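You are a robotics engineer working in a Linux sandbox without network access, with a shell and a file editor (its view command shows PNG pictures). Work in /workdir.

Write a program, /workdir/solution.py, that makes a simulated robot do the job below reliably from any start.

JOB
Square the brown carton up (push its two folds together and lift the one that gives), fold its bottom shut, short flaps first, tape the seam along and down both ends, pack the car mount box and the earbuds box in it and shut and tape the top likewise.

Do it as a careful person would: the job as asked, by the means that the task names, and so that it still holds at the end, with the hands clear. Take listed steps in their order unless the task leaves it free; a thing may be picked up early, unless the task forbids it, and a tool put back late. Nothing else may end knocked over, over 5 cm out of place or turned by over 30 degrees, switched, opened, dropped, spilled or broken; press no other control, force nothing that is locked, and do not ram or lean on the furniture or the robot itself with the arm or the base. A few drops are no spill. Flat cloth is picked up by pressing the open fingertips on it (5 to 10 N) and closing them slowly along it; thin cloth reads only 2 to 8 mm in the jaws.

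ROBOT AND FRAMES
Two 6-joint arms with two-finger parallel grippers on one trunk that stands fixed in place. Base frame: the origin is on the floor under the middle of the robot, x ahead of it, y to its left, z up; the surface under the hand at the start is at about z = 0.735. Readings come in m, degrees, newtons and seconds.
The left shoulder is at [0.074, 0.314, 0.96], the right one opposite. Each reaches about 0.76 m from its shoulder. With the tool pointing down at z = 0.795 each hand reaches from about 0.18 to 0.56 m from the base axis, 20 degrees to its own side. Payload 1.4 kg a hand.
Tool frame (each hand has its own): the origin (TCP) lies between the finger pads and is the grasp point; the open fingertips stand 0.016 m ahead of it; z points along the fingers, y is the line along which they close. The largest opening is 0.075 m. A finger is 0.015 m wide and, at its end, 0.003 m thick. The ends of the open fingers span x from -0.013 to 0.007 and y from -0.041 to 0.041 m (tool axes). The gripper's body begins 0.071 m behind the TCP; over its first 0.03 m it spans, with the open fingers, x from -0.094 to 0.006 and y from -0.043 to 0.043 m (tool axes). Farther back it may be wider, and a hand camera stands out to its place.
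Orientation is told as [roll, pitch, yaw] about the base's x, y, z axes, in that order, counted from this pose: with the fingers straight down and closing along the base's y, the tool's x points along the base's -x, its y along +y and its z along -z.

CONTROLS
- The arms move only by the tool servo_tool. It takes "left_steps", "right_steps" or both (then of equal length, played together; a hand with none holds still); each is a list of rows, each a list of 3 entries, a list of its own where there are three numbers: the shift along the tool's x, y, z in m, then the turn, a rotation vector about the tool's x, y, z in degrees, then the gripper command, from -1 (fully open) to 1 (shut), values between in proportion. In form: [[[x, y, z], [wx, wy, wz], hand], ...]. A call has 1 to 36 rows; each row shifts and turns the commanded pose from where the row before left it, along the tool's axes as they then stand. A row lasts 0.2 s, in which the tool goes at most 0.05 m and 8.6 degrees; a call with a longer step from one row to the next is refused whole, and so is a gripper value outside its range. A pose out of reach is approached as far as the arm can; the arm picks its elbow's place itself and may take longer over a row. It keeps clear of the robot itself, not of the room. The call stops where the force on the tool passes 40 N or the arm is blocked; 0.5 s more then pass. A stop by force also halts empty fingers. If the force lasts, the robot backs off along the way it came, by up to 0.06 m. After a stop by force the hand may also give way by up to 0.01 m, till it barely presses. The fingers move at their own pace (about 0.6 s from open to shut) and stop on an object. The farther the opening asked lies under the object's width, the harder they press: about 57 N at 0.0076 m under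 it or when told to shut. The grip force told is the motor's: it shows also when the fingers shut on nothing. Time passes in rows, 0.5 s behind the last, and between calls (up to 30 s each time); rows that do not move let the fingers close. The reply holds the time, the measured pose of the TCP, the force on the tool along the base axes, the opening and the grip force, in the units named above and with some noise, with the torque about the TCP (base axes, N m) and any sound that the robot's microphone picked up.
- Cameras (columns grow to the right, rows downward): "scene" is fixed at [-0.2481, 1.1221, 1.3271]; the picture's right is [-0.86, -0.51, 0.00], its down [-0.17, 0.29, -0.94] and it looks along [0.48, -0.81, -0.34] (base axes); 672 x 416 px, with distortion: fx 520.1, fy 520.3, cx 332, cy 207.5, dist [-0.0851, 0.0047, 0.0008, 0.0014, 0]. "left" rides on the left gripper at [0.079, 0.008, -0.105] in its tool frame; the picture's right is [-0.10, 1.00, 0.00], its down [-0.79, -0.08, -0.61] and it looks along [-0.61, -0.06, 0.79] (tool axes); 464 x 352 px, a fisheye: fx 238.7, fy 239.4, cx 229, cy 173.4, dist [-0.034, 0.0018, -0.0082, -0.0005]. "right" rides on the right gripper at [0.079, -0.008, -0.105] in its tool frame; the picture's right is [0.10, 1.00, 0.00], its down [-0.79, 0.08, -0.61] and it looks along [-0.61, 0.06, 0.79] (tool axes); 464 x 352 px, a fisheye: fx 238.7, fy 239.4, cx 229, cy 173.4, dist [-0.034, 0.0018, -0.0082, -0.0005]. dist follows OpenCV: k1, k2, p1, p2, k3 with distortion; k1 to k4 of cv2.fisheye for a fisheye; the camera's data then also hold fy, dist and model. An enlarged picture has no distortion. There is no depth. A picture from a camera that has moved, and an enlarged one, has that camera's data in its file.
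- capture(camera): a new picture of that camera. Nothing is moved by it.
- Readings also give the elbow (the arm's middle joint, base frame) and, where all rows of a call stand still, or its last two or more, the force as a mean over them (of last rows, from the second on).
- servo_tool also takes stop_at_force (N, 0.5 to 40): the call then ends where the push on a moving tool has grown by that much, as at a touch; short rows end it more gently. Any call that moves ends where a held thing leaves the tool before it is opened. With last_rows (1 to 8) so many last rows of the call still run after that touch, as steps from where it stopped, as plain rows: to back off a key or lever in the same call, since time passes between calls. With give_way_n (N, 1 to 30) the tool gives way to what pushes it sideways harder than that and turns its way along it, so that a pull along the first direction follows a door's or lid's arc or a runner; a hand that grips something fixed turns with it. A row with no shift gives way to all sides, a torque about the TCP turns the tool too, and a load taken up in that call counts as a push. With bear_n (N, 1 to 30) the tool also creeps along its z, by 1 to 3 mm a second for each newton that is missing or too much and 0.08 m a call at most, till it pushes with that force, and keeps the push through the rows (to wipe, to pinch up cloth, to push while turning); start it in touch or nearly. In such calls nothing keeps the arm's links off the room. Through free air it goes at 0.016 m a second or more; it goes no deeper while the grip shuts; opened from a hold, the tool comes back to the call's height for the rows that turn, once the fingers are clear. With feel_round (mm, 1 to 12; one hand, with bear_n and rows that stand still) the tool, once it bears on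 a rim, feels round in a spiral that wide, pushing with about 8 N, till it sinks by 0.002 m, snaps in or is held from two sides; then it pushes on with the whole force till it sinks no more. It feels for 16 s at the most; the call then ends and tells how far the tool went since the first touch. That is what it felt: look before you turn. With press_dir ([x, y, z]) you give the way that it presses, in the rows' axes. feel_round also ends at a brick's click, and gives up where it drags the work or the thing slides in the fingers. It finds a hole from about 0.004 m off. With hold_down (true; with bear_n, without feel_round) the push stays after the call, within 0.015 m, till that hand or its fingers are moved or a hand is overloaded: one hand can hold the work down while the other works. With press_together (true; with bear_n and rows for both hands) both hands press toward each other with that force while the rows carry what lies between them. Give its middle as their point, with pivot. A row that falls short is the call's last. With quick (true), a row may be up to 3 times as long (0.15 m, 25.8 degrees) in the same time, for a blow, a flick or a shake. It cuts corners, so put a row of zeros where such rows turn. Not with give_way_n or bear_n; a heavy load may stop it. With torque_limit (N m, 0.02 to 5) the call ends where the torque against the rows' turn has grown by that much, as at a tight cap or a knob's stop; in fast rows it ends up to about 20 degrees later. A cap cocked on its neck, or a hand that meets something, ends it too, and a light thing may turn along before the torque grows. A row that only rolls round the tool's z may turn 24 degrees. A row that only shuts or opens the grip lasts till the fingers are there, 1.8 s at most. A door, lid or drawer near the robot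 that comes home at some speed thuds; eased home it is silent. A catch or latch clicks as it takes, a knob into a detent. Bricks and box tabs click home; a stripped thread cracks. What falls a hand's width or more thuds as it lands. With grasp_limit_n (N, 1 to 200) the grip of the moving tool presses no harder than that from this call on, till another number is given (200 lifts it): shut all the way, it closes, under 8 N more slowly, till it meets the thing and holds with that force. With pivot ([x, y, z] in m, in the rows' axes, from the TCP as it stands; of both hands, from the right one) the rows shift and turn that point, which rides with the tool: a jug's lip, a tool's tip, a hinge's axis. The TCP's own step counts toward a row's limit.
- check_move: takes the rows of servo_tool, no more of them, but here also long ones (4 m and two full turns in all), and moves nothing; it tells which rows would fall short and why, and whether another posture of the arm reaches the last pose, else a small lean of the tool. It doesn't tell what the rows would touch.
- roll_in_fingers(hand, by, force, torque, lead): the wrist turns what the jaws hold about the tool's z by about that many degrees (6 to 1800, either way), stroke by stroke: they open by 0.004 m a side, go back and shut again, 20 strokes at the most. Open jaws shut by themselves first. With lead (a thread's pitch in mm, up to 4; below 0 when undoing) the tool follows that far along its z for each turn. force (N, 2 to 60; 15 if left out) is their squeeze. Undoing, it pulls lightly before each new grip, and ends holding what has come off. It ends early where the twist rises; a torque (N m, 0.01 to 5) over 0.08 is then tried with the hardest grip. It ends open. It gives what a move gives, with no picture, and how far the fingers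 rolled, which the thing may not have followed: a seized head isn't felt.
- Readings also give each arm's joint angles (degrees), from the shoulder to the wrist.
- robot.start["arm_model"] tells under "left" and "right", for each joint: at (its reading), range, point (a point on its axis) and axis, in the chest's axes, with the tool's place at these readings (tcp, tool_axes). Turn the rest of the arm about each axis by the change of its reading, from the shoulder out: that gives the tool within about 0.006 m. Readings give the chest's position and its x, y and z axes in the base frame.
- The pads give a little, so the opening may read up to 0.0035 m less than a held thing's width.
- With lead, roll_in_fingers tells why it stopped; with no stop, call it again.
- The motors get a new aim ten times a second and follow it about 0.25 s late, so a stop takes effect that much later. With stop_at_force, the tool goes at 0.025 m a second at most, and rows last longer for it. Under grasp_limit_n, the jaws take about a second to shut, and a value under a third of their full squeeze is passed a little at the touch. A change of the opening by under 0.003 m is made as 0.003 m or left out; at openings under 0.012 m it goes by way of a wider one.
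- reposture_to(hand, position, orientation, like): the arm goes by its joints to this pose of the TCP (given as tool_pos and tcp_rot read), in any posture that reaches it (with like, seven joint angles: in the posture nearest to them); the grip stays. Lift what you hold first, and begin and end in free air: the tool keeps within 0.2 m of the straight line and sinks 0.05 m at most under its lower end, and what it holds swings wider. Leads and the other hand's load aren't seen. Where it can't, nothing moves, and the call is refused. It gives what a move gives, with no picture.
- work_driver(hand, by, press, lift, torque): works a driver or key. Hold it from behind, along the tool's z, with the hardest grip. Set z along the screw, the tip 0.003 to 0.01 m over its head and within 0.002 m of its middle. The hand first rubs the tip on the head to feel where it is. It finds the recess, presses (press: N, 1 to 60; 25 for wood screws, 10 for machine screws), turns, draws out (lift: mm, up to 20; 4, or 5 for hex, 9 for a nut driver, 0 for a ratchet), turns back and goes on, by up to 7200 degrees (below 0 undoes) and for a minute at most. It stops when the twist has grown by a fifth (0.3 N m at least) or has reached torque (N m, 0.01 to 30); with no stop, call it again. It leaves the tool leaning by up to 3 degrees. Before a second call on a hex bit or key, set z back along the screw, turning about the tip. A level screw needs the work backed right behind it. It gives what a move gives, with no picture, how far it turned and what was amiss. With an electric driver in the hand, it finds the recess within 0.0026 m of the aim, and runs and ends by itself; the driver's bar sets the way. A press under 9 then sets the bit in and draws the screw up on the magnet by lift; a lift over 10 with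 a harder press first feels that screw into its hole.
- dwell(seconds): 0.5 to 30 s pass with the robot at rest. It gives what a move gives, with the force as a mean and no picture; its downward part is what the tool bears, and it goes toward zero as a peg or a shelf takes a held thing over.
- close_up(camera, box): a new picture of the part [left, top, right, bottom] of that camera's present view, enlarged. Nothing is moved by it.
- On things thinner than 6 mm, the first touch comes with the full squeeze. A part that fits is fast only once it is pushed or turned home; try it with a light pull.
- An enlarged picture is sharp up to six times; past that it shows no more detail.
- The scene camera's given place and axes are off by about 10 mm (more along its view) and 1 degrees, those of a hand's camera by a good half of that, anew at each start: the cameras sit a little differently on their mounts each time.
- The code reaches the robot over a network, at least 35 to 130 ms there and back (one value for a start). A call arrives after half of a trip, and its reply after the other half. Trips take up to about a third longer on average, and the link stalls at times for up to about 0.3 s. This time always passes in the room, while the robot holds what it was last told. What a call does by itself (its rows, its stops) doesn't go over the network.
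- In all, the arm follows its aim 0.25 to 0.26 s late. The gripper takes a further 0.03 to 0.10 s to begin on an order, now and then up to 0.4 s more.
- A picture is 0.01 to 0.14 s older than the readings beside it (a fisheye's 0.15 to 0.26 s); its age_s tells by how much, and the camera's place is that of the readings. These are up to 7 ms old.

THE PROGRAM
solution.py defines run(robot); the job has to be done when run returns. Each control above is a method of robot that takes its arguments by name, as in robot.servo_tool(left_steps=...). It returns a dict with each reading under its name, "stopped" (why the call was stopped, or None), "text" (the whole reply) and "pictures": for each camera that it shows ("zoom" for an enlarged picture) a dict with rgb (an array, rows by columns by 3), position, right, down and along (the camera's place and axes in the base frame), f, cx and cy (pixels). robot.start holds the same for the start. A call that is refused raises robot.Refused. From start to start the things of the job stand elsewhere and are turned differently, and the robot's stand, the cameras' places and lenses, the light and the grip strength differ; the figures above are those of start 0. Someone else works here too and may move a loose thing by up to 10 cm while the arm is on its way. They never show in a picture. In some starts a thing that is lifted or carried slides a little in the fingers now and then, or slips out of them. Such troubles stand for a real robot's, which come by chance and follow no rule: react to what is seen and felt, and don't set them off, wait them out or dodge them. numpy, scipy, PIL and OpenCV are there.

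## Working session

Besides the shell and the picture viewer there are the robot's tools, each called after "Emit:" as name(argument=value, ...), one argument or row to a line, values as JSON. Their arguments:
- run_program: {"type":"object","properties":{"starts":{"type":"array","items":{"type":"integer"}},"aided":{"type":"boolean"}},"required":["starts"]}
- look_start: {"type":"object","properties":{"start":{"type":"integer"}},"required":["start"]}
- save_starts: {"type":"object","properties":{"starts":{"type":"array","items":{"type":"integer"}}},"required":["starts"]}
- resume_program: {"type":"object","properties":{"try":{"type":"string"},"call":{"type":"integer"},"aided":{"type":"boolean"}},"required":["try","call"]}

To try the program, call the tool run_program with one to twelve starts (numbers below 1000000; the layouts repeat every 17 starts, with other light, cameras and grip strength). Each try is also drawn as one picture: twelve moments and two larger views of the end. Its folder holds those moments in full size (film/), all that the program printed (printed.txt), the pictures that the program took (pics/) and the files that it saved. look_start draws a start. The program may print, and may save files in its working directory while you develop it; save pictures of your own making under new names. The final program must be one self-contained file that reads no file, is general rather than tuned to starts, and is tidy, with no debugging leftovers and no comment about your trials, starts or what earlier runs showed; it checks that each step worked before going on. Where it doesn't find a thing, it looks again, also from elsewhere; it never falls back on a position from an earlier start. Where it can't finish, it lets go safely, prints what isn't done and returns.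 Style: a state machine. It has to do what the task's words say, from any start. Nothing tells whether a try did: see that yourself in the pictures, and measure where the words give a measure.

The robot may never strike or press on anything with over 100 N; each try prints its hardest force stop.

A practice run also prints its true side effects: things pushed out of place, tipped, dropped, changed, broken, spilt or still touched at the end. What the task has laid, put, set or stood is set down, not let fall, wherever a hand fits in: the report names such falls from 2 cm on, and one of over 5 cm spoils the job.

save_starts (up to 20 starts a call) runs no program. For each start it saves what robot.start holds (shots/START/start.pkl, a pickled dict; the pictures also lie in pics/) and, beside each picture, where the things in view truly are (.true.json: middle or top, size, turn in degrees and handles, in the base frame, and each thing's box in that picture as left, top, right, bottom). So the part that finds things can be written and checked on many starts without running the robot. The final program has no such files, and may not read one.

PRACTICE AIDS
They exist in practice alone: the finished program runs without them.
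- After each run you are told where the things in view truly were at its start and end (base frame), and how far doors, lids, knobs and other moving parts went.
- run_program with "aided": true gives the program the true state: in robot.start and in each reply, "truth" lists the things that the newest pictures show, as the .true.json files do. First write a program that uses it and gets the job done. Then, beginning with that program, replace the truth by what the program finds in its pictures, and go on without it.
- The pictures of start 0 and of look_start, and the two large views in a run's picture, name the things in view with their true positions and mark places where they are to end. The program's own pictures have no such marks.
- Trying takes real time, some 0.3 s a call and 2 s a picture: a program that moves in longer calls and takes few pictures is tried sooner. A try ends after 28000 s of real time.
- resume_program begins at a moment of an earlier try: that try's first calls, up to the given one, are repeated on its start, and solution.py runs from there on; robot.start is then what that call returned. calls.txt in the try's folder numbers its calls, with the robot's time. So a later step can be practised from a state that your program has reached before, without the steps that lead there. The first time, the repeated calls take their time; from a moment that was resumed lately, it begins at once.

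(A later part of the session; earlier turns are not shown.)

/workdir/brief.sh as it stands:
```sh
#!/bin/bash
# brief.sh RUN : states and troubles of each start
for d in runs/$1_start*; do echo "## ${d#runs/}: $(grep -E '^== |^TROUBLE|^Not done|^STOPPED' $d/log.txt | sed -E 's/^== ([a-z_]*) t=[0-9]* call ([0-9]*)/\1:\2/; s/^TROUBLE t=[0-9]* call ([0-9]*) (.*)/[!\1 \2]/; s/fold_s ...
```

Emit:
run_program(
  starts=[38,39,40,42,43,44,45,46,47,48,49,50],
  aided=true,
)

```text
start 38: the program ran to its end; ended at 1015 s after 551 calls; force stops 0; side effects: none; picture: runs/108_start38/film.png
truly, at the start (base frame, m): brown carton middle [0.335, -0.168, 0.743], turned -101.0 degrees; car mount box middle [0.334, 0.076, 0.765], turned -123.0 degrees; brown carton inside top [0.291, -0.16, 0.819], turned -101.0 degrees; earbuds box middle [0.406, 0.219, 0.757], turned 39.0 degrees; brown carton back wall middle [0.307, -0.316, 0.752], turned to 178.0 degrees (shut 90.0, open 0.0); brown carton left wall middle [0.341, -0.134, 0.749], turned to 2.0 degrees (shut 90.0, open 0.0); brown carton back bottom flap middle [0.22, -0.299, 0.752], turned to 0.0 degrees (shut 90.0, open 0.0); brown carton back top flap middle [0.394, -0.332, 0.752], turned to 0.0 degrees (shut 90.0, open 0.0); packing board middle [0.393, -0.18, 0.738], turned -89.0 degrees; brown carton front bottom flap middle [0.247, -0.152, 0.743], turned to 0.0 degrees (shut 90.0, open 0.0); brown carton front top flap middle [0.422, -0.185, 0.743], turned to 0.0 degrees (shut 90.0, open 0.0); brown carton left bottom flap middle [0.258, -0.118, 0.749], turned to 0.0 degrees (shut 90.0, open 0.0); brown carton left top flap middle [0.425, -0.149, 0.749], turned to 0.0 degrees (shut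 90.0, open 0.0); short pink lead middle [0.419, 0.638, 0.737]; red tape gun middle [0.391, -0.531, 0.77], turned 11.0 degrees; narrow pink plug middle [0.502, 0.619, 0.739], turned -90.0 degrees
truly, at the end (base frame, m): brown carton middle [0.504, 0.001, 0.793], turned -87.0 degrees; packing board middle [0.393, -0.18, 0.738], turned -89.0 degrees; brown carton right wall middle [0.435, -0.117, 0.793], turned to 89.1 degrees (shut 90.0, open 0.0); brown carton right top flap middle [0.432, -0.079, 0.835], turned to 98.4 degrees (shut 90.0, open 0.0); brown carton left wall middle [0.421, 0.106, 0.793], turned to 89.1 degrees (shut 90.0, open 0.0); brown carton left top flap middle [0.424, 0.069, 0.832], turned to 101.7 degrees (shut 90.0, open 0.0); red tape gun middle [0.391, -0.53, 0.77], turned 12.0 degrees; brown carton back top flap middle [0.389, -0.009, 0.844], turned to 90.7 degrees (shut 90.0, open 0.0); brown carton back wall middle [0.351, -0.011, 0.793], turned to 90.9 degrees (shut 90.0, open 0.0); brown carton front top flap middle [0.466, -0.002, 0.843], turned to 90.9 degrees (shut 90.0, open 0.0); brown carton back bottom flap middle [0.389, -0.009, 0.743], turned to 90.0 degrees (shut 90.0, open 0.0); brown carton front bottom flap middle [0.466, -0.002, 0.743], turned to 90.0 degrees (shut 90.0, open 0.0); short pink lead middle [0.419, 0.638, 0.737]; narrow pink plug middle [0.502, 0.619, 0.739], turned -90.0 degrees
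truly, parts that move: brown carton back wall turns from 90 (shut) to 0 (open) degrees: 178 at the start, 45 to 178 on the way, 90.9 at the end; brown carton left wall turns from 90 (shut) to 0 (open) degrees: 2 at the start, 2 to 135 on the way, 89.1 at the end; brown carton back bottom flap turns from 90 (shut) to 0 (open) degrees: 0 at the start, -14.6 to 90.8 on the way, 90 at the end; brown carton back top flap turns from 90 (shut) to 0 (open) degrees: 0 at the start, -11.4 to 90.8 on the way, 90.7 at the end; brown carton front bottom flap turns from 90 (shut) to 0 (open) degrees: 0 at the start, -0.1 to 90.8 on the way, 90 at the end; brown carton front top flap turns from 90 (shut) to 0 (open) degrees: 0 at the start, -1.5 to 90.9 on the way, 90.9 at the end; brown carton left bottom flap turns from 90 (shut) to 0 (open) degrees: 0 at the start, 0 to 164.1 on the way, 96 at the end; brown carton left top flap turns from 90 (shut) to 0 (open) degrees: 0 at the start, 0 to 164.2 on the way, 101.7 at the end

start 39: the program ran to its end; ended at 916 s after 549 calls; force stops 0; side effects: none; picture: runs/108_start39/film.png
truly, at the start (base frame, m): brown carton middle [0.491, -0.187, 0.743], turned -61.0 degrees; car mount box middle [0.366, 0.139, 0.765], turned -159.0 degrees; brown carton inside top [0.453, -0.209, 0.819], turned -61.0 degrees; earbuds box middle [0.404, 0.02, 0.757], turned 107.0 degrees; brown carton left bottom flap middle [0.4, -0.198, 0.749], turned to 0.0 degrees (shut 90.0, open 0.0); brown carton front bottom flap middle [0.414, -0.231, 0.743], turned to 0.0 degrees (shut 90.0, open 0.0); brown carton left wall middle [0.474, -0.156, 0.749], turned to 2.0 degrees (shut 90.0, open 0.0); brown carton back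 bottom flap middle [0.488, -0.361, 0.752], turned to 0.0 degrees (shut 90.0, open 0.0); packing board middle [0.536, -0.216, 0.738], turned -91.0 degrees; brown carton back wall middle [0.565, -0.317, 0.752], turned to 178.0 degrees (shut 90.0, open 0.0); brown carton left top flap middle [0.548, -0.115, 0.749], turned to 0.0 degrees (shut 90.0, open 0.0); brown carton front top flap middle [0.569, -0.143, 0.743], turned to 0.0 degrees (shut 90.0, open 0.0); brown carton back top flap middle [0.642, -0.274, 0.752], turned to 0.0 degrees (shut 90.0, open 0.0); short pink lead middle [0.569, 0.588, 0.737]; red tape gun middle [0.525, -0.566, 0.77], turned 9.0 degrees; short blue lead middle [0.569, 0.673, 0.737]
truly, at the end (base frame, m): brown carton middle [0.522, 0.004, 0.793], turned -85.0 degrees; brown carton left wall middle [0.436, 0.108, 0.793], turned to 89.2 degrees (shut 90.0, open 0.0); brown carton right wall middle [0.454, -0.115, 0.793], turned to 89.2 degrees (shut 90.0, open 0.0); brown carton right top flap middle [0.451, -0.077, 0.834], turned to 98.8 degrees (shut 90.0, open 0.0); brown carton left top flap middle [0.439, 0.071, 0.832], turned to 102.0 degrees (shut 90.0, open 0.0); packing board middle [0.537, -0.215, 0.738], turned -91.0 degrees; brown carton back top flap middle [0.407, -0.008, 0.844], turned to 90.6 degrees (shut 90.0, open 0.0); brown carton back wall middle [0.369, -0.011, 0.793], turned to 90.8 degrees (shut 90.0, open 0.0); brown carton front top flap middle [0.484, 0.001, 0.843], turned to 90.9 degrees (shut 90.0, open 0.0); red tape gun middle [0.525, -0.569, 0.77], turned 9.0 degrees; short pink lead middle [0.569, 0.588, 0.737]
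truly, parts that move: brown carton left bottom flap turns from 90 (shut) to 0 (open) degrees: 0 at the start, 0 to 163.7 on the way, 95.9 at the end; brown carton front bottom flap turns from 90 (shut) to 0 (open) degrees: 0 at the start, -0.2 to 90.8 on the way, 90 at the end; brown carton left wall turns from 90 (shut) to 0 (open) degrees: 2 at the start, 2 to 135 on the way, 89.2 at the end; brown carton back bottom flap turns from 90 (shut) to 0 (open) degrees: 0 at the start, -14.3 to 90.8 on the way, 90 at the end; brown carton back wall turns from 90 (shut) to 0 (open) degrees: 178 at the start, 45 to 178 on the way, 90.8 at the end; brown carton left top flap turns from 90 (shut) to 0 (open) degrees: 0 at the start, 0 to 164.6 on the way, 102 at the end; brown carton front top flap turns from 90 (shut) to 0 (open) degrees: 0 at the start, -1.4 to 91 on the way, 90.9 at the end; brown carton back top flap turns from 90 (shut) to 0 (open) degrees: 0 at the start, -13.4 to 90.9 on the way, 90.6 at the end

start 40: the program ran to its end; ended at 927 s after 537 calls; force stops 0; side effects: none; picture: runs/108_start40/film.png
truly, at the start (base frame, m): car mount box middle [0.302, 0.129, 0.765], turned 174.0 degrees; brown carton inside top [0.45, -0.05, 0.819], turned -91.0 degrees; earbuds box middle [0.431, 0.185, 0.757], turned 5.0 degrees; brown carton left bottom flap middle [0.41, -0.014, 0.749], turned to 0.0 degrees (shut 90.0, open 0.0); brown carton back bottom flap middle [0.402, -0.199, 0.752], turned to 0.0 degrees (shut 90.0, open 0.0); brown carton front bottom flap middle [0.405, -0.049, 0.743], turned to 0.0 degrees (shut 90.0, open 0.0); brown carton left wall middle [0.495, -0.016, 0.749], turned to 2.0 degrees (shut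 90.0, open 0.0); brown carton back wall middle [0.491, -0.201, 0.752], turned to 178.0 degrees (shut 90.0, open 0.0); packing board middle [0.485, -0.13, 0.738], turned -90.0 degrees; brown carton left top flap middle [0.58, -0.018, 0.749], turned to 0.0 degrees (shut 90.0, open 0.0); brown carton front top flap middle [0.583, -0.053, 0.743], turned to 0.0 degrees (shut 90.0, open 0.0); brown carton back top flap middle [0.58, -0.203, 0.752], turned to 0.0 degrees (shut 90.0, open 0.0)
truly, at the end (base frame, m): brown carton middle [0.501, 0.004, 0.793], turned -87.0 degrees; brown carton left wall middle [0.418, 0.111, 0.793], turned to 89.8 degrees (shut 90.0, open 0.0); brown carton left top flap middle [0.42, 0.074, 0.834], turned to 99.1 degrees (shut 90.0, open 0.0); brown carton right wall middle [0.43, -0.112, 0.793], turned to 89.8 degrees (shut 90.0, open 0.0); brown carton right top flap middle [0.428, -0.074, 0.834], turned to 99.1 degrees (shut 90.0, open 0.0); red tape gun middle [0.477, -0.481, 0.77], turned 10.0 degrees; brown carton back top flap middle [0.386, -0.002, 0.843], turned to 90.9 degrees (shut 90.0, open 0.0); packing board middle [0.485, -0.131, 0.738], turned -90.0 degrees; brown carton back wall middle [0.348, -0.004, 0.793], turned to 90.2 degrees (shut 90.0, open 0.0); brown carton front top flap middle [0.463, 0.002, 0.843], turned to 90.9 degrees (shut 90.0, open 0.0)
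truly, parts that move: brown carton left bottom flap turns from 90 (shut) to 0 (open) degrees: 0 at the start, 0 to 163 on the way, 95.6 at the end; brown carton back bottom flap turns from 90 (shut) to 0 (open) degrees: 0 at the start, -14.1 to 90.9 on the way, 90 at the end; brown carton front bottom flap turns from 90 (shut) to 0 (open) degrees: 0 at the start, 0 to 91 on the way, 90.1 at the end; brown carton left wall turns from 90 (shut) to 0 (open) degrees: 2 at the start, 2 to 135 on the way, 89.8 at the end; brown carton back wall turns from 90 (shut) to 0 (open) degrees: 178 at the start, 45 to 178 on the way, 90.2 at the end; brown carton left top flap turns from 90 (shut) to 0 (open) degrees: 0 at the start, 0 to 163.2 on the way, 99.1 at the end; brown carton front top flap turns from 90 (shut) to 0 (open) degrees: 0 at the start, -3.2 to 90.9 on the way, 90.9 at the end; brown carton back top flap turns from 90 (shut) to 0 (open) degrees: 0 at the start, -12 to 90.9 on the way, 90.9 at the end

start 42: the program ran to its end; ended at 1272 s after 662 calls; force stops 0; side effects: none; picture: runs/108_start42/film.png
truly, at the start (base frame, m): brown carton middle [0.475, 0.017, 0.743], turned -83.0 degrees; car mount box middle [0.473, 0.197, 0.765], turned -72.0 degrees; brown carton inside top [0.431, 0.012, 0.819], turned -83.0 degrees; earbuds box middle [0.594, 0.204, 0.757], turned 74.0 degrees; brown carton back bottom flap middle [0.404, -0.142, 0.752], turned to 0.0 degrees (shut 90.0, open 0.0); brown carton front bottom flap middle [0.387, 0.007, 0.743], turned to 0.0 degrees (shut 90.0, open 0.0); brown carton left bottom flap middle [0.386, 0.042, 0.749], turned to 0.0 degrees (shut 90.0, open 0.0); brown carton left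 wall middle [0.471, 0.052, 0.749], turned to 2.0 degrees (shut 90.0, open 0.0); brown carton back wall middle [0.493, -0.131, 0.752], turned to 178.0 degrees (shut 90.0, open 0.0); packing board middle [0.531, -0.126, 0.738], turned -89.0 degrees; brown carton left top flap middle [0.555, 0.062, 0.749], turned to 0.0 degrees (shut 90.0, open 0.0); brown carton back top flap middle [0.581, -0.121, 0.752], turned to 0.0 degrees (shut 90.0, open 0.0)
truly, at the end (base frame, m): brown carton middle [0.508, 0.01, 0.793], turned -88.0 degrees; brown carton right wall middle [0.436, -0.105, 0.793], turned to 89.8 degrees (shut 90.0, open 0.0); brown carton right top flap middle [0.434, -0.067, 0.835], turned to 98.3 degrees (shut 90.0, open 0.0); brown carton left wall middle [0.427, 0.119, 0.793], turned to 89.8 degrees (shut 90.0, open 0.0); brown carton left top flap middle [0.429, 0.081, 0.834], turned to 99.2 degrees (shut 90.0, open 0.0); brown carton back top flap middle [0.393, 0.005, 0.844], turned to 90.7 degrees (shut 90.0, open 0.0); red tape gun middle [0.532, -0.476, 0.77], turned 11.0 degrees; packing board middle [0.531, -0.126, 0.738], turned -89.0 degrees; brown carton back wall middle [0.355, 0.004, 0.793], turned to 90.2 degrees (shut 90.0, open 0.0); brown carton front top flap middle [0.47, 0.008, 0.843], turned to 90.9 degrees (shut 90.0, open 0.0); brown carton back bottom flap middle [0.393, 0.005, 0.743], turned to 90.0 degrees (shut 90.0, open 0.0)
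truly, parts that move: brown carton back bottom flap turns from 90 (shut) to 0 (open) degrees: 0 at the start, -14.7 to 90.9 on the way, 90 at the end; brown carton front bottom flap turns from 90 (shut) to 0 (open) degrees: 0 at the start, -0.6 to 90.9 on the way, 90 at the end; brown carton left bottom flap turns from 90 (shut) to 0 (open) degrees: 0 at the start, 0 to 162.5 on the way, 95.1 at the end; brown carton left wall turns from 90 (shut) to 0 (open) degrees: 2 at the start, 2 to 135 on the way, 89.8 at the end; brown carton back wall turns from 90 (shut) to 0 (open) degrees: 178 at the start, 45 to 178 on the way, 90.2 at the end; brown carton left top flap turns from 90 (shut) to 0 (open) degrees: 0 at the start, 0 to 163.9 on the way, 99.2 at the end; brown carton back top flap turns from 90 (shut) to 0 (open) degrees: 0 at the start, -13.1 to 90.9 on the way, 90.7 at the end; brown carton right wall turns from 90 (shut) to 0 (open) degrees: 2 at the start, 2 to 135 on the way, 89.8 at the end

start 43: the program ran to its end; ended at 939 s after 576 calls; force stops 0; side effects: none; picture: runs/108_start43/film.png
truly, at the start (base frame, m): brown carton middle [0.363, -0.016, 0.743], turned -76.0 degrees; car mount box middle [0.369, 0.296, 0.765], turned 50.0 degrees; brown carton inside top [0.32, -0.027, 0.819], turned -76.0 degrees; earbuds box middle [0.487, 0.193, 0.757], turned -43.0 degrees; brown carton back bottom flap middle [0.314, -0.184, 0.752], turned to 0.0 degrees (shut 90.0, open 0.0); brown carton front bottom flap middle [0.277, -0.038, 0.743], turned to 0.0 degrees (shut 90.0, open 0.0); brown carton back wall middle [0.4, -0.161, 0.752], turned to 178.0 degrees (shut 90.0, open 0.0); brown carton left bottom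 flap middle [0.272, -0.003, 0.749], turned to 0.0 degrees (shut 90.0, open 0.0); brown carton left wall middle [0.354, 0.018, 0.749], turned to 2.0 degrees (shut 90.0, open 0.0); packing board middle [0.432, -0.097, 0.738], turned -90.0 degrees; brown carton back top flap middle [0.486, -0.139, 0.752], turned to 0.0 degrees (shut 90.0, open 0.0); brown carton front top flap middle [0.449, 0.006, 0.743], turned to 0.0 degrees (shut 90.0, open 0.0); brown carton left top flap middle [0.436, 0.039, 0.749], turned to 0.0 degrees (shut 90.0, open 0.0); red tape gun middle [0.427, -0.448, 0.77], turned 10.0 degrees
truly, at the end (base frame, m): brown carton middle [0.502, 0.001, 0.793], turned -85.0 degrees; brown carton left wall middle [0.416, 0.107, 0.793], turned to 90.8 degrees (shut 90.0, open 0.0); red tape gun middle [0.429, -0.447, 0.77], turned 10.0 degrees; brown carton right wall middle [0.435, -0.116, 0.793], turned to 90.8 degrees (shut 90.0, open 0.0); brown carton left top flap middle [0.419, 0.07, 0.834], turned to 98.9 degrees (shut 90.0, open 0.0); brown carton right top flap middle [0.432, -0.078, 0.834], turned to 98.7 degrees (shut 90.0, open 0.0); brown carton back top flap middle [0.387, -0.006, 0.844], turned to 90.8 degrees (shut 90.0, open 0.0); packing board middle [0.432, -0.097, 0.738], turned -90.0 degrees; brown carton back wall middle [0.349, -0.01, 0.793], turned to 89.2 degrees (shut 90.0, open 0.0); brown carton front top flap middle [0.464, -0.002, 0.844], turned to 90.7 degrees (shut 90.0, open 0.0)
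truly, parts that move: brown carton back bottom flap turns from 90 (shut) to 0 (open) degrees: 0 at the start, -13 to 90.7 on the way, 90 at the end; brown carton front bottom flap turns from 90 (shut) to 0 (open) degrees: 0 at the start, -0.2 to 90.8 on the way, 90 at the end; brown carton back wall turns from 90 (shut) to 0 (open) degrees: 178 at the start, 45 to 178 on the way, 89.2 at the end; brown carton left bottom flap turns from 90 (shut) to 0 (open) degrees: 0 at the start, 0 to 162.6 on the way, 95.2 at the end; brown carton left wall turns from 90 (shut) to 0 (open) degrees: 2 at the start, 2 to 135 on the way, 90.8 at the end; brown carton back top flap turns from 90 (shut) to 0 (open) degrees: 0 at the start, -10.7 to 90.8 on the way, 90.8 at the end; brown carton front top flap turns from 90 (shut) to 0 (open) degrees: 0 at the start, -1.6 to 90.8 on the way, 90.7 at the end; brown carton left top flap turns from 90 (shut) to 0 (open) degrees: 0 at the start, 0 to 163.5 on the way, 98.9 at the end

start 44: the program ran to its end; ended at 1040 s after 563 calls; force stops 0; side effects: none; picture: runs/108_start44/film.png
truly, at the start (base frame, m): brown carton middle [0.321, -0.188, 0.743], turned -11.0 degrees; car mount box middle [0.289, 0.134, 0.765], turned -74.0 degrees; brown carton inside top [0.312, -0.231, 0.819], turned -11.0 degrees; earbuds box middle [0.412, 0.028, 0.757], turned -9.0 degrees; brown carton left bottom flap middle [0.27, -0.264, 0.749], turned to 0.0 degrees (shut 90.0, open 0.0); short pink lead middle [0.419, 0.538, 0.737]; brown carton front bottom flap middle [0.304, -0.275, 0.743], turned to 0.0 degrees (shut 90.0, open 0.0); brown carton left wall middle [0.286, -0.181, 0.749], turned to 2.0 degrees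 (shut 90.0, open 0.0); packing board middle [0.381, -0.247, 0.738], turned -90.0 degrees; narrow pink plug middle [0.502, 0.519, 0.739], turned -90.0 degrees; brown carton back bottom flap middle [0.451, -0.303, 0.752], turned to 0.0 degrees (shut 90.0, open 0.0); brown carton left top flap middle [0.302, -0.098, 0.749], turned to 0.0 degrees (shut 90.0, open 0.0); brown carton back wall middle [0.468, -0.216, 0.752], turned to 178.0 degrees (shut 90.0, open 0.0); brown carton front top flap middle [0.337, -0.1, 0.743], turned to 0.0 degrees (shut 90.0, open 0.0); short blue lead middle [0.419, 0.623, 0.737]; wide pink plug middle [0.501, 0.559, 0.739], turned -90.0 degrees
truly, at the end (base frame, m): brown carton middle [0.507, 0.003, 0.793], turned -86.0 degrees; packing board middle [0.381, -0.247, 0.738], turned -90.0 degrees; brown carton left wall middle [0.422, 0.109, 0.793], turned to 89.9 degrees (shut 90.0, open 0.0); brown carton right wall middle [0.439, -0.114, 0.793], turned to 89.9 degrees (shut 90.0, open 0.0); brown carton right top flap middle [0.436, -0.076, 0.834], turned to 99.8 degrees (shut 90.0, open 0.0); brown carton left top flap middle [0.425, 0.072, 0.834], turned to 99.8 degrees (shut 90.0, open 0.0); brown carton back top flap middle [0.392, -0.005, 0.843], turned to 90.9 degrees (shut 90.0, open 0.0); brown carton back wall middle [0.354, -0.008, 0.793], turned to 90.1 degrees (shut 90.0, open 0.0); short pink lead middle [0.419, 0.538, 0.737]; brown carton front top flap middle [0.469, 0.001, 0.843], turned to 90.9 degrees (shut 90.0, open 0.0); red tape gun middle [0.372, -0.598, 0.77], turned 11.0 degrees; narrow pink plug middle [0.502, 0.519, 0.739], turned -90.0 degrees; wide pink plug middle [0.501, 0.559, 0.739], turned -90.0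 degrees; short blue lead middle [0.419, 0.623, 0.737]; narrow blue plug middle [0.502, 0.604, 0.739], turned -90.0 degrees; carton leaflet middle [0.751, -0.314, 0.868], turned -91.0 degrees
truly, parts that move: brown carton left bottom flap turns from 90 (shut) to 0 (open) degrees: 0 at the start, 0 to 164.1 on the way, 96.2 at the end; brown carton front bottom flap turns from 90 (shut) to 0 (open) degrees: 0 at the start, -0.5 to 91 on the way, 90.1 at the end; brown carton left wall turns from 90 (shut) to 0 (open) degrees: 2 at the start, 2 to 135 on the way, 89.9 at the end; brown carton back bottom flap turns from 90 (shut) to 0 (open) degrees: 0 at the start, -14.6 to 91 on the way, 90 at the end; brown carton left top flap turns from 90 (shut) to 0 (open) degrees: 0 at the start, 0 to 164.6 on the way, 99.8 at the end; brown carton back wall turns from 90 (shut) to 0 (open) degrees: 178 at the start, 45 to 178 on the way, 90.1 at the end; brown carton front top flap turns from 90 (shut) to 0 (open) degrees: 0 at the start, -0.7 to 91 on the way, 90.9 at the end; brown carton back top flap turns from 90 (shut) to 0 (open) degrees: 0 at the start, -11.6 to 91 on the way, 90.9 at the end

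start 45: the program ran to its end; ended at 973 s after 537 calls; force stops 0; side effects: none; picture: runs/108_start45/film.png
truly, at the start (base frame, m): brown carton middle [0.402, 0.007, 0.743], turned -86.0 degrees; car mount box middle [0.302, 0.176, 0.765], turned -105.0 degrees; brown carton inside top [0.357, 0.003, 0.819], turned -86.0 degrees; earbuds box middle [0.517, 0.202, 0.757], turned -61.0 degrees; red tape gun middle [0.429, -0.496, 0.77], turned 10.0 degrees; brown carton left bottom flap middle [0.315, 0.036, 0.749], turned to 0.0 degrees (shut 90.0, open 0.0); brown carton left wall middle [0.399, 0.042, 0.749], turned to 2.0 degrees (shut 90.0, open 0.0); brown carton front bottom flap middle [0.313, 0.0, 0.743], turned to 0.0 degrees (shut 90.0, open 0.0); brown carton left top flap middle [0.484, 0.048, 0.749], turned to 0.0 degrees (shut 90.0, open 0.0); brown carton right bottom flap middle [0.331, -0.184, 0.745], turned to -0.0 degrees (shut 90.0, open 0.0); brown carton back bottom flap middle [0.324, -0.149, 0.752], turned to 0.0 degrees (shut 90.0, open 0.0); brown carton front top flap middle [0.491, 0.013, 0.743], turned to 0.0 degrees (shut 90.0, open 0.0); brown carton back wall middle [0.413, -0.143, 0.752], turned to 178.0 degrees (shut 90.0, open 0.0); packing board middle [0.435, -0.145, 0.738], turned -90.0 degrees; brown carton back top flap middle [0.502, -0.136, 0.752], turned to 0.0 degrees (shut 90.0, open 0.0)
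truly, at the end (base frame, m): brown carton middle [0.511, 0.003, 0.793], turned -89.0 degrees; brown carton left wall middle [0.432, 0.113, 0.793], turned to 89.9 degrees (shut 90.0, open 0.0); brown carton right wall middle [0.436, -0.11, 0.793], turned to 89.9 degrees (shut 90.0, open 0.0); brown carton left top flap middle [0.433, 0.076, 0.834], turned to 99.1 degrees (shut 90.0, open 0.0); brown carton right top flap middle [0.435, -0.073, 0.834], turned to 98.8 degrees (shut 90.0, open 0.0); packing board middle [0.436, -0.145, 0.738], turned -90.0 degrees; red tape gun middle [0.426, -0.495, 0.77], turned 10.0 degrees; brown carton back top flap middle [0.395, 0.001, 0.844], turned to 90.6 degrees (shut 90.0, open 0.0); brown carton back wall middle [0.357, 0.0, 0.793], turned to 90.1 degrees (shut 90.0, open 0.0); brown carton front top flap middle [0.473, 0.002, 0.843], turned to 90.9 degrees (shut 90.0, open 0.0); short pink lead middle [0.468, 0.638, 0.737]
truly, parts that move: brown carton left bottom flap turns from 90 (shut) to 0 (open) degrees: 0 at the start, 0 to 162.4 on the way, 95.2 at the end; brown carton left wall turns from 90 (shut) to 0 (open) degrees: 2 at the start, 2 to 135 on the way, 89.9 at the end; brown carton front bottom flap turns from 90 (shut) to 0 (open) degrees: 0 at the start, -0.4 to 90.9 on the way, 90 at the end; brown carton left top flap turns from 90 (shut) to 0 (open) degrees: 0 at the start, 0 to 163.3 on the way, 99.1 at the end; brown carton right bottom flap turns from 90 (shut) to 0 (open) degrees: -0 at the start, -0 to 163.1 on the way, 95.5 at the end; brown carton back bottom flap turns from 90 (shut) to 0 (open) degrees: 0 at the start, -13.5 to 90.9 on the way, 90 at the end; brown carton front top flap turns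 from 90 (shut) to 0 (open) degrees: 0 at the start, -2.8 to 90.9 on the way, 90.9 at the end; brown carton back wall turns from 90 (shut) to 0 (open) degrees: 178 at the start, 45 to 178 on the way, 90.1 at the end

start 46: the program ran to its end; ended at 1123 s after 570 calls; force stops 0; side effects: none; picture: runs/108_start46/film.png
truly, at the start (base frame, m): brown carton middle [0.327, -0.257, 0.743], turned -14.0 degrees; car mount box middle [0.261, 0.039, 0.765], turned 18.0 degrees; brown carton inside top [0.316, -0.3, 0.819], turned -14.0 degrees; earbuds box middle [0.416, -0.012, 0.757], turned -47.0 degrees; brown carton left bottom flap middle [0.272, -0.331, 0.749], turned to 0.0 degrees (shut 90.0, open 0.0); brown carton front bottom flap middle [0.305, -0.343, 0.743], turned to 0.0 degrees (shut 90.0, open 0.0); short pink lead middle [0.418, 0.488, 0.737]; packing board middle [0.387, -0.32, 0.738], turned -89.0 degrees; brown carton back bottom flap middle [0.451, -0.38, 0.752], turned to 0.0 degrees (shut 90.0, open 0.0); brown carton left wall middle [0.293, -0.249, 0.749], turned to 2.0 degrees (shut 90.0, open 0.0); narrow pink plug middle [0.502, 0.469, 0.739], turned -90.0 degrees; wide pink plug middle [0.501, 0.509, 0.739], turned -90.0 degrees; short blue lead middle [0.418, 0.573, 0.737]; brown carton back wall middle [0.472, -0.293, 0.752], turned to 178.0 degrees (shut 90.0, open 0.0); narrow blue plug middle [0.502, 0.554, 0.739], turned -90.0 degrees; brown carton left top flap middle [0.313, -0.166, 0.749], turned to 0.0 degrees (shut 90.0, open 0.0)
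truly, at the end (base frame, m): brown carton middle [0.52, 0.005, 0.793], turned -88.0 degrees; packing board middle [0.387, -0.32, 0.738], turned -89.0 degrees; brown carton right wall middle [0.448, -0.113, 0.793], turned to 88.0 degrees (shut 90.0, open 0.0); brown carton left wall middle [0.439, 0.111, 0.793], turned to 88.0 degrees (shut 90.0, open 0.0); brown carton right top flap middle [0.445, -0.075, 0.834], turned to 98.6 degrees (shut 90.0, open 0.0); brown carton left top flap middle [0.442, 0.073, 0.833], turned to 100.2 degrees (shut 90.0, open 0.0); short pink lead middle [0.418, 0.488, 0.737]; brown carton back top flap middle [0.405, -0.005, 0.844], turned to 90.6 degrees (shut 90.0, open 0.0); narrow pink plug middle [0.502, 0.469, 0.739], turned -90.0 degrees; brown carton back wall middle [0.367, -0.007, 0.793], turned to 92.0 degrees (shut 90.0, open 0.0); brown carton front top flap middle [0.482, 0.003, 0.844], turned to 90.6 degrees (shut 90.0, open 0.0); wide pink plug middle [0.501, 0.509, 0.739], turned -90.0 degrees; short blue lead middle [0.418, 0.573, 0.737]; narrow blue plug middle [0.502, 0.554, 0.739], turned -90.0 degrees; wide blue plug middle [0.501, 0.594, 0.739], turned -90.0 degrees; red tape gun middle [0.386, -0.669, 0.77], turned 12.0 degrees
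truly, parts that move: brown carton left bottom flap turns from 90 (shut) to 0 (open) degrees: 0 at the start, 0 to 165.2 on the way, 96.8 at the end; brown carton front bottom flap turns from 90 (shut) to 0 (open) degrees: 0 at the start, -1 to 90.7 on the way, 90 at the end; brown carton back bottom flap turns from 90 (shut) to 0 (open) degrees: 0 at the start, -15.1 to 90.7 on the way, 90 at the end; brown carton left wall turns from 90 (shut) to 0 (open) degrees: 2 at the start, 2 to 135 on the way, 88 at the end; brown carton back wall turns from 90 (shut) to 0 (open) degrees: 178 at the start, 45 to 178 on the way, 92 at the end; brown carton left top flap turns from 90 (shut) to 0 (open) degrees: 0 at the start, 0 to 165.3 on the way, 100.2 at the end; brown carton back top flap turns from 90 (shut) to 0 (open) degrees: 0 at the start, -11.3 to 90.6 on the way, 90.6 at the end; brown carton right top flap turns from 90 (shut) to 0 (open) degrees: -0 at the start, -0 to 163 on the way, 98.6 at the end

start 47: the program ran to its end; ended at 936 s after 556 calls; force stops 0; side effects: none; picture: runs/108_start47/film.png
truly, at the start (base frame, m): car mount box middle [0.374, 0.132, 0.765], turned -52.0 degrees; brown carton inside top [0.443, -0.162, 0.819], turned -89.0 degrees; earbuds box middle [0.58, 0.041, 0.757], turned -157.0 degrees; brown carton front bottom flap middle [0.399, -0.162, 0.743], turned to 0.0 degrees (shut 90.0, open 0.0); brown carton left bottom flap middle [0.402, -0.127, 0.749], turned to 0.0 degrees (shut 90.0, open 0.0); brown carton back bottom flap middle [0.4, -0.312, 0.752], turned to 0.0 degrees (shut 90.0, open 0.0); brown carton left wall middle [0.487, -0.126, 0.749], turned to 2.0 degrees (shut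 90.0, open 0.0); brown carton back wall middle [0.489, -0.311, 0.752], turned to 178.0 degrees (shut 90.0, open 0.0); packing board middle [0.538, -0.236, 0.738], turned -89.0 degrees; brown carton left top flap middle [0.572, -0.125, 0.749], turned to 0.0 degrees (shut 90.0, open 0.0); brown carton front top flap middle [0.576, -0.16, 0.743], turned to 0.0 degrees (shut 90.0, open 0.0); brown carton back top flap middle [0.578, -0.31, 0.752], turned to 0.0 degrees (shut 90.0, open 0.0)
truly, at the end (base frame, m): brown carton middle [0.509, 0.001, 0.793], turned -86.0 degrees; brown carton right wall middle [0.44, -0.117, 0.793], turned to 89.4 degrees (shut 90.0, open 0.0); brown carton right top flap middle [0.437, -0.079, 0.834], turned to 98.6 degrees (shut 90.0, open 0.0); brown carton left wall middle [0.424, 0.106, 0.793], turned to 89.4 degrees (shut 90.0, open 0.0); brown carton left top flap middle [0.427, 0.069, 0.833], turned to 101.4 degrees (shut 90.0, open 0.0); packing board middle [0.538, -0.236, 0.738], turned -89.0 degrees; brown carton back top flap middle [0.394, -0.009, 0.844], turned to 90.5 degrees (shut 90.0, open 0.0); brown carton back wall middle [0.356, -0.011, 0.793], turned to 90.6 degrees (shut 90.0, open 0.0); brown carton front top flap middle [0.471, -0.002, 0.843], turned to 90.9 degrees (shut 90.0, open 0.0); red tape gun middle [0.539, -0.588, 0.77], turned 10.0 degrees; short pink lead middle [0.569, 0.538, 0.737]
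truly, parts that move: brown carton front bottom flap turns from 90 (shut) to 0 (open) degrees: 0 at the start, -1.1 to 90.8 on the way, 90 at the end; brown carton left bottom flap turns from 90 (shut) to 0 (open) degrees: 0 at the start, 0 to 162.7 on the way, 95.2 at the end; brown carton back bottom flap turns from 90 (shut) to 0 (open) degrees: 0 at the start, -14.4 to 90.9 on the way, 90 at the end; brown carton left wall turns from 90 (shut) to 0 (open) degrees: 2 at the start, 2 to 135 on the way, 89.4 at the end; brown carton back wall turns from 90 (shut) to 0 (open) degrees: 178 at the start, 45 to 178 on the way, 90.6 at the end; brown carton left top flap turns from 90 (shut) to 0 (open) degrees: 0 at the start, 0 to 164.3 on the way, 101.4 at the end; brown carton front top flap turns from 90 (shut) to 0 (open) degrees: 0 at the start, -2.4 to 91 on the way, 90.9 at the end; brown carton back top flap turns from 90 (shut) to 0 (open) degrees: 0 at the start, -14.7 to 90.9 on the way, 90.5 at the end

start 48: the program ran to its end; ended at 1026 s after 566 calls; force stops 0; side effects: none; picture: runs/108_start48/film.png
truly, at the start (base frame, m): brown carton middle [0.368, -0.108, 0.743], turned -85.0 degrees; car mount box middle [0.334, 0.151, 0.765], turned -102.0 degrees; brown carton inside top [0.323, -0.112, 0.819], turned -85.0 degrees; earbuds box middle [0.474, 0.082, 0.757], turned 105.0 degrees; brown carton front bottom flap middle [0.279, -0.115, 0.743], turned to 0.0 degrees (shut 90.0, open 0.0); brown carton left bottom flap middle [0.28, -0.08, 0.749], turned to 0.0 degrees (shut 90.0, open 0.0); brown carton back bottom flap middle [0.292, -0.265, 0.752], turned to 0.0 degrees (shut 90.0, open 0.0); brown carton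 left wall middle [0.365, -0.073, 0.749], turned to 2.0 degrees (shut 90.0, open 0.0); brown carton back wall middle [0.38, -0.257, 0.752], turned to 178.0 degrees (shut 90.0, open 0.0); brown carton right bottom flap middle [0.299, -0.299, 0.745], turned to -0.0 degrees (shut 90.0, open 0.0); brown carton right wall middle [0.383, -0.292, 0.745], turned to 2.0 degrees (shut 90.0, open 0.0); short pink lead middle [0.469, 0.538, 0.737]; brown carton left top flap middle [0.449, -0.066, 0.749], turned to 0.0 degrees (shut 90.0, open 0.0); brown carton front top flap middle [0.456, -0.1, 0.743], turned to 0.0 degrees (shut 90.0, open 0.0); packing board middle [0.435, -0.246, 0.738], turned -91.0 degrees; brown carton back top flap middle [0.469, -0.25, 0.752], turned to 0.0 degrees (shut 90.0, open 0.0)
truly, at the end (base frame, m): brown carton middle [0.492, 0.01, 0.793], turned -86.0 degrees; packing board middle [0.435, -0.246, 0.738], turned -91.0 degrees; brown carton left wall middle [0.408, 0.116, 0.793], turned to 89.8 degrees (shut 90.0, open 0.0); brown carton left top flap middle [0.411, 0.079, 0.834], turned to 99.7 degrees (shut 90.0, open 0.0); brown carton right wall middle [0.422, -0.107, 0.793], turned to 89.8 degrees (shut 90.0, open 0.0); brown carton right top flap middle [0.42, -0.069, 0.834], turned to 99.2 degrees (shut 90.0, open 0.0); brown carton back top flap middle [0.377, 0.002, 0.844], turned to 90.8 degrees (shut 90.0, open 0.0); brown carton back wall middle [0.339, 0.0, 0.793], turned to 90.2 degrees (shut 90.0, open 0.0); brown carton front top flap middle [0.454, 0.007, 0.843], turned to 90.9 degrees (shut 90.0, open 0.0); short pink lead middle [0.469, 0.538, 0.737]; red tape gun middle [0.425, -0.594, 0.77], turned 9.0 degrees; narrow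 pink plug middle [0.552, 0.519, 0.739], turned -90.0 degrees; wide pink plug middle [0.551, 0.559, 0.739], turned -90.0 degrees; short blue lead middle [0.469, 0.623, 0.737]; narrow blue plug middle [0.552, 0.604, 0.739], turned -90.0 degrees
truly, parts that move: brown carton front bottom flap turns from 90 (shut) to 0 (open) degrees: 0 at the start, 0 to 91 on the way, 90.1 at the end; brown carton left bottom flap turns from 90 (shut) to 0 (open) degrees: 0 at the start, 0 to 163.4 on the way, 95.8 at the end; brown carton back bottom flap turns from 90 (shut) to 0 (open) degrees: 0 at the start, -15.1 to 90.9 on the way, 90 at the end; brown carton left wall turns from 90 (shut) to 0 (open) degrees: 2 at the start, 2 to 135 on the way, 89.8 at the end; brown carton back wall turns from 90 (shut) to 0 (open) degrees: 178 at the start, 45 to 178 on the way, 90.2 at the end; brown carton right bottom flap turns from 90 (shut) to 0 (open) degrees: -0 at the start, -0 to 163.5 on the way, 95.9 at the end; brown carton right wall turns from 90 (shut) to 0 (open) degrees: 2 at the start, 2 to 135 on the way, 89.8 at the end; brown carton left top flap turns from 90 (shut) to 0 (open) degrees: 0 at the start, 0 to 164.1 on the way, 99.7 at the end

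start 49: the program ran to its end; ended at 1085 s after 585 calls; force stops 0; side effects: none; picture: runs/108_start49/film.png
truly, at the start (base frame, m): brown carton middle [0.418, -0.184, 0.743], turned -80.0 degrees; car mount box middle [0.355, 0.022, 0.765], turned 37.0 degrees; brown carton inside top [0.374, -0.191, 0.819], turned -80.0 degrees; earbuds box middle [0.466, 0.079, 0.757], turned 21.0 degrees; brown carton front bottom flap middle [0.331, -0.199, 0.743], turned to 0.0 degrees (shut 90.0, open 0.0); brown carton left bottom flap middle [0.329, -0.163, 0.749], turned to 0.0 degrees (shut 90.0, open 0.0); brown carton back bottom flap middle [0.356, -0.347, 0.752], turned to 0.0 degrees (shut 90.0, open 0.0); brown carton left wall middle [0.413, -0.149, 0.749], turned to 2.0 degrees (shut 90.0, open 0.0); packing board middle [0.445, -0.228, 0.738], turned -90.0 degrees; brown carton back wall middle [0.443, -0.332, 0.752], turned to 178.0 degrees (shut 90.0, open 0.0); brown carton left top flap middle [0.496, -0.135, 0.749], turned to 0.0 degrees (shut 90.0, open 0.0); brown carton front top flap middle [0.506, -0.169, 0.743], turned to 0.0 degrees (shut 90.0, open 0.0); brown carton back top flap middle [0.531, -0.317, 0.752], turned to 0.0 degrees (shut 90.0, open 0.0); short pink lead middle [0.469, 0.588, 0.737]; narrow pink plug middle [0.552, 0.569, 0.739], turned -90.0 degrees; short blue lead middle [0.469, 0.673, 0.737]
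truly, at the end (base frame, m): brown carton middle [0.494, -0.008, 0.793], turned -89.0 degrees; brown carton left wall middle [0.415, 0.102, 0.793], turned to 90.0 degrees (shut 90.0, open 0.0); brown carton left top flap middle [0.416, 0.065, 0.834], turned to 99.3 degrees (shut 90.0, open 0.0); brown carton right wall middle [0.42, -0.121, 0.793], turned to 90.0 degrees (shut 90.0, open 0.0); packing board middle [0.445, -0.228, 0.738], turned -90.0 degrees; brown carton right top flap middle [0.419, -0.084, 0.834], turned to 99.4 degrees (shut 90.0, open 0.0); brown carton back top flap middle [0.379, -0.01, 0.843], turned to 90.9 degrees (shut 90.0, open 0.0); brown carton front top flap middle [0.456, -0.009, 0.843], turned to 90.9 degrees (shut 90.0, open 0.0); brown carton back wall middle [0.341, -0.011, 0.793], turned to 90.0 degrees (shut 90.0, open 0.0); red tape gun middle [0.437, -0.579, 0.77], turned 11.0 degrees; short pink lead middle [0.469, 0.588, 0.737]; narrow pink plug middle [0.552, 0.569, 0.739], turned -90.0 degrees
truly, parts that move: brown carton front bottom flap turns from 90 (shut) to 0 (open) degrees: 0 at the start, -0.3 to 90.9 on the way, 90.1 at the end; brown carton left bottom flap turns from 90 (shut) to 0 (open) degrees: 0 at the start, 0 to 163.4 on the way, 95.7 at the end; brown carton back bottom flap turns from 90 (shut) to 0 (open) degrees: 0 at the start, -14.3 to 90.9 on the way, 90 at the end; brown carton left wall turns from 90 (shut) to 0 (open) degrees: 2 at the start, 2 to 135 on the way, 90 at the end; brown carton back wall turns from 90 (shut) to 0 (open) degrees: 178 at the start, 45 to 178 on the way, 90 at the end; brown carton left top flap turns from 90 (shut) to 0 (open) degrees: 0 at the start, 0 to 163.7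 on the way, 99.3 at the end; brown carton front top flap turns from 90 (shut) to 0 (open) degrees: 0 at the start, -3.1 to 91 on the way, 90.9 at the end; brown carton back top flap turns from 90 (shut) to 0 (open) degrees: 0 at the start, -12.4 to 90.9 on the way, 90.9 at the end

start 50: the program ran to its end; ended at 997 s after 560 calls; force stops 0; side effects: none; picture: runs/108_start50/film.png
truly, at the start (base frame, m): brown carton middle [0.378, -0.057, 0.743], turned -30.0 degrees; car mount box middle [0.293, 0.186, 0.765], turned 4.0 degrees; brown carton inside top [0.356, -0.095, 0.819], turned -30.0 degrees; earbuds box middle [0.478, 0.186, 0.757], turned -22.0 degrees; red tape gun middle [0.42, -0.529, 0.77], turned 10.0 degrees; short pink lead middle [0.469, 0.638, 0.737]; short blue lead middle [0.469, 0.723, 0.737]; narrow pink plug middle [0.552, 0.619, 0.739], turned -90.0 degrees; wide pink plug middle [0.551, 0.659, 0.739], turned -90.0 degrees; brown carton back bottom flap middle [0.464, -0.208, 0.752], turned to 0.0 degrees (shut 90.0, open 0.0); packing board middle [0.425, -0.178, 0.738], turned -90.0 degrees; brown carton front bottom flap middle [0.334, -0.134, 0.743], turned to 0.0 degrees (shut 90.0, open 0.0); narrow blue plug middle [0.552, 0.704, 0.739], turned -90.0 degrees; brown carton left bottom flap middle [0.305, -0.113, 0.749], turned to 0.0 degrees (shut 90.0, open 0.0)
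truly, at the end (base frame, m): brown carton middle [0.5, 0.003, 0.793], turned -87.0 degrees; brown carton left wall middle [0.417, 0.11, 0.793], turned to 89.5 degrees (shut 90.0, open 0.0); brown carton right wall middle [0.429, -0.114, 0.793], turned to 89.5 degrees (shut 90.0, open 0.0); brown carton right top flap middle [0.427, -0.076, 0.834], turned to 98.7 degrees (shut 90.0, open 0.0); brown carton left top flap middle [0.42, 0.072, 0.833], turned to 100.8 degrees (shut 90.0, open 0.0); packing board middle [0.426, -0.178, 0.738], turned -90.0 degrees; brown carton back top flap middle [0.385, -0.005, 0.844], turned to 90.7 degrees (shut 90.0, open 0.0); red tape gun middle [0.42, -0.53, 0.77], turned 10.0 degrees; brown carton back wall middle [0.347, -0.007, 0.793], turned to 90.5 degrees (shut 90.0, open 0.0); brown carton front top flap middle [0.462, 0.001, 0.843], turned to 90.9 degrees (shut 90.0, open 0.0); short pink lead middle [0.469, 0.638, 0.737]
truly, parts that move: brown carton back bottom flap turns from 90 (shut) to 0 (open) degrees: 0 at the start, -13.8 to 90.9 on the way, 90 at the end; brown carton front bottom flap turns from 90 (shut) to 0 (open) degrees: 0 at the start, -0.6 to 90.9 on the way, 90.4 at the end; brown carton left bottom flap turns from 90 (shut) to 0 (open) degrees: 0 at the start, 0 to 161.8 on the way, 94.7 at the end; brown carton back wall turns from 90 (shut) to 0 (open) degrees: 178 at the start, 45 to 178 on the way, 90.5 at the end; brown carton back top flap turns from 90 (shut) to 0 (open) degrees: 0 at the start, -13.5 to 91 on the way, 90.7 at the end; brown carton right top flap turns from 90 (shut) to 0 (open) degrees: -0 at the start, -0 to 162.2 on the way, 98.7 at the end; brown carton left wall turns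 from 90 (shut) to 0 (open) degrees: 2 at the start, 2 to 135 on the way, 89.5 at the end; brown carton front top flap turns from 90 (shut) to 0 (open) degrees: 0 at the start, -2.4 to 91 on the way, 90.9 at the end
```

```bash
cd /workdir; ./brief.sh 108 | cut -c1-800
```

```text
## 108_start38:   pf:52 square:63 ease:77 tip_up:88 true_up:100 fs:109 fl:118 turn_gun:138 tape:157 spin:209 tape:244 turn_over:296 tip_up:304 pack:316 pack:345 fs:374 fl:383 tape:404 spin:458 tape:479 return_gun:532 end:551 
## 108_start39:   pf:52 square:63 ease:77 tip_up:88 true_up:100 fs:109 fl:118 turn_gun:140 tape:159 spin:211 tape:246 turn_over:298 tip_up:306 pack:318 pack:347 fs:376 fl:385 tape:405 spin:457 tape:478 return_gun:530 end:549 
## 108_start40:   pf:52 square:63 ease:79 tip_up:90 true_up:102 fs:111 fl:120 turn_gun:140 tape:159 spin:211 tape:232 turn_over:284 tip_up:292 pack:304 pack:333 fs:362 fl:371 tape:392 spin:445 tape:466 return_gun:518 end:537 
## 108_start42:   pf:52 square:63 ease:77 tip_up:88 true_up:100 fs:109 fl:118 turn_gun:138 tape:157 spin:209 tape:230 turn_over:282 tip_up:290 pack:302 pack:334 fs:363 fl:372 tape:392 [!409 the tape gun has slid in the fingers] tape:433 STOPPED 910.9 stopped in row 5 (right hand): the held thing left the t [!472 stopped in row 5 (right hand): the held thing left the tool; the spin:543 tape:564 [!608 a pose was out of reach] return_gun:643 end:662 
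## 108_start43:   pf:35 square:55 [!69 the carton does not open] pf:79 square:82 ease:97 tip_up:108 true_up:120 fs:129 fl:138 turn_gun:160 tape:179 spin:231 tape:252 turn_over:304 tip_up:312 pack:324 pack:353 [!361 the left hand is held up]  pack:371 fs:403 fl:412 tape:432 spin:484 tape:505 return_gun:557 end:576 
## 108_start44:   pf:52 square:88 ease:102 tip_up:113 true_up:125 fs:134 fl:143 turn_gun:165 tape:187 spin:239 tape:260 turn_over:312 tip_up:320 pack:332 pack:361 fs:390 fl:399 tape:419 spin:471 tape:492 return_gun:544 end:563 
## 108_start45:   pf:52 square:64 ease:78 tip_up:89 true_up:101 fs:110 fl:119 turn_gun:141 tape:160 spin:212 tape:233 turn_over:285 tip_up:293 pack:305 pack:334 fs:363 fl:372 tape:392 spin:444 tape:465 return_gun:518 end:537 
## 108_start46:   pf:52 square:80 ease:95 tip_up:106 true_up:118 fs:127 fl:136 turn_gun:156 tape:175 spin:227 tape:262 turn_over:314 tip_up:322 pack:334 pack:363 fs:392 fl:401 tape:426 spin:478 tape:499 return_gun:551 end:570 
## 108_start47:   pf:52 square:63 ease:78 tip_up:89 true_up:101 fs:110 fl:119 turn_gun:141 tape:160 spin:212 tape:247 turn_over:299 tip_up:307 [!313 a pose was out of reach] pack:323 pack:352 fs:381 fl:390 tape:412 spin:464 tape:485 return_gun:537 end:556 
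## 108_start48:   pf:52 square:64 [!78 the carton does not open] pf:88 square:91 ease:106 tip_up:117 true_up:129 fs:138 fl:147 turn_gun:169 tape:188 spin:240 tape:261 turn_over:313 tip_up:321 pack:333 pack:362 fs:391 fl:400 tape:422 spin:474 tape:495 return_gun:547 end:566 
## 108_start49:   pf:52 square:63 ease:79 tip_up:90 true_up:102 fs:111 fl:120 turn_gun:141 tape:160 STOPPED 392.4 stopped in row 6 (right hand): the held thing left the t [!199 stopped in row 6 (right hand): the held thing left the tool; the spin:243 tape:278 turn_over:330 tip_up:338 pack:350 pack:379 fs:408 fl:417 tape:439 spin:492 tape:513 return_gun:566 end:585 
## 108_start50:   pf:52 square:71 ease:86 tip_up:97 true_up:109 fs:118 fl:127 turn_gun:149 tape:168 spin:220 tape:255 turn_over:307 tip_up:315 pack:327 pack:356 fs:385 fl:394 tape:416 spin:468 tape:489 return_gun:541 end:560 
```

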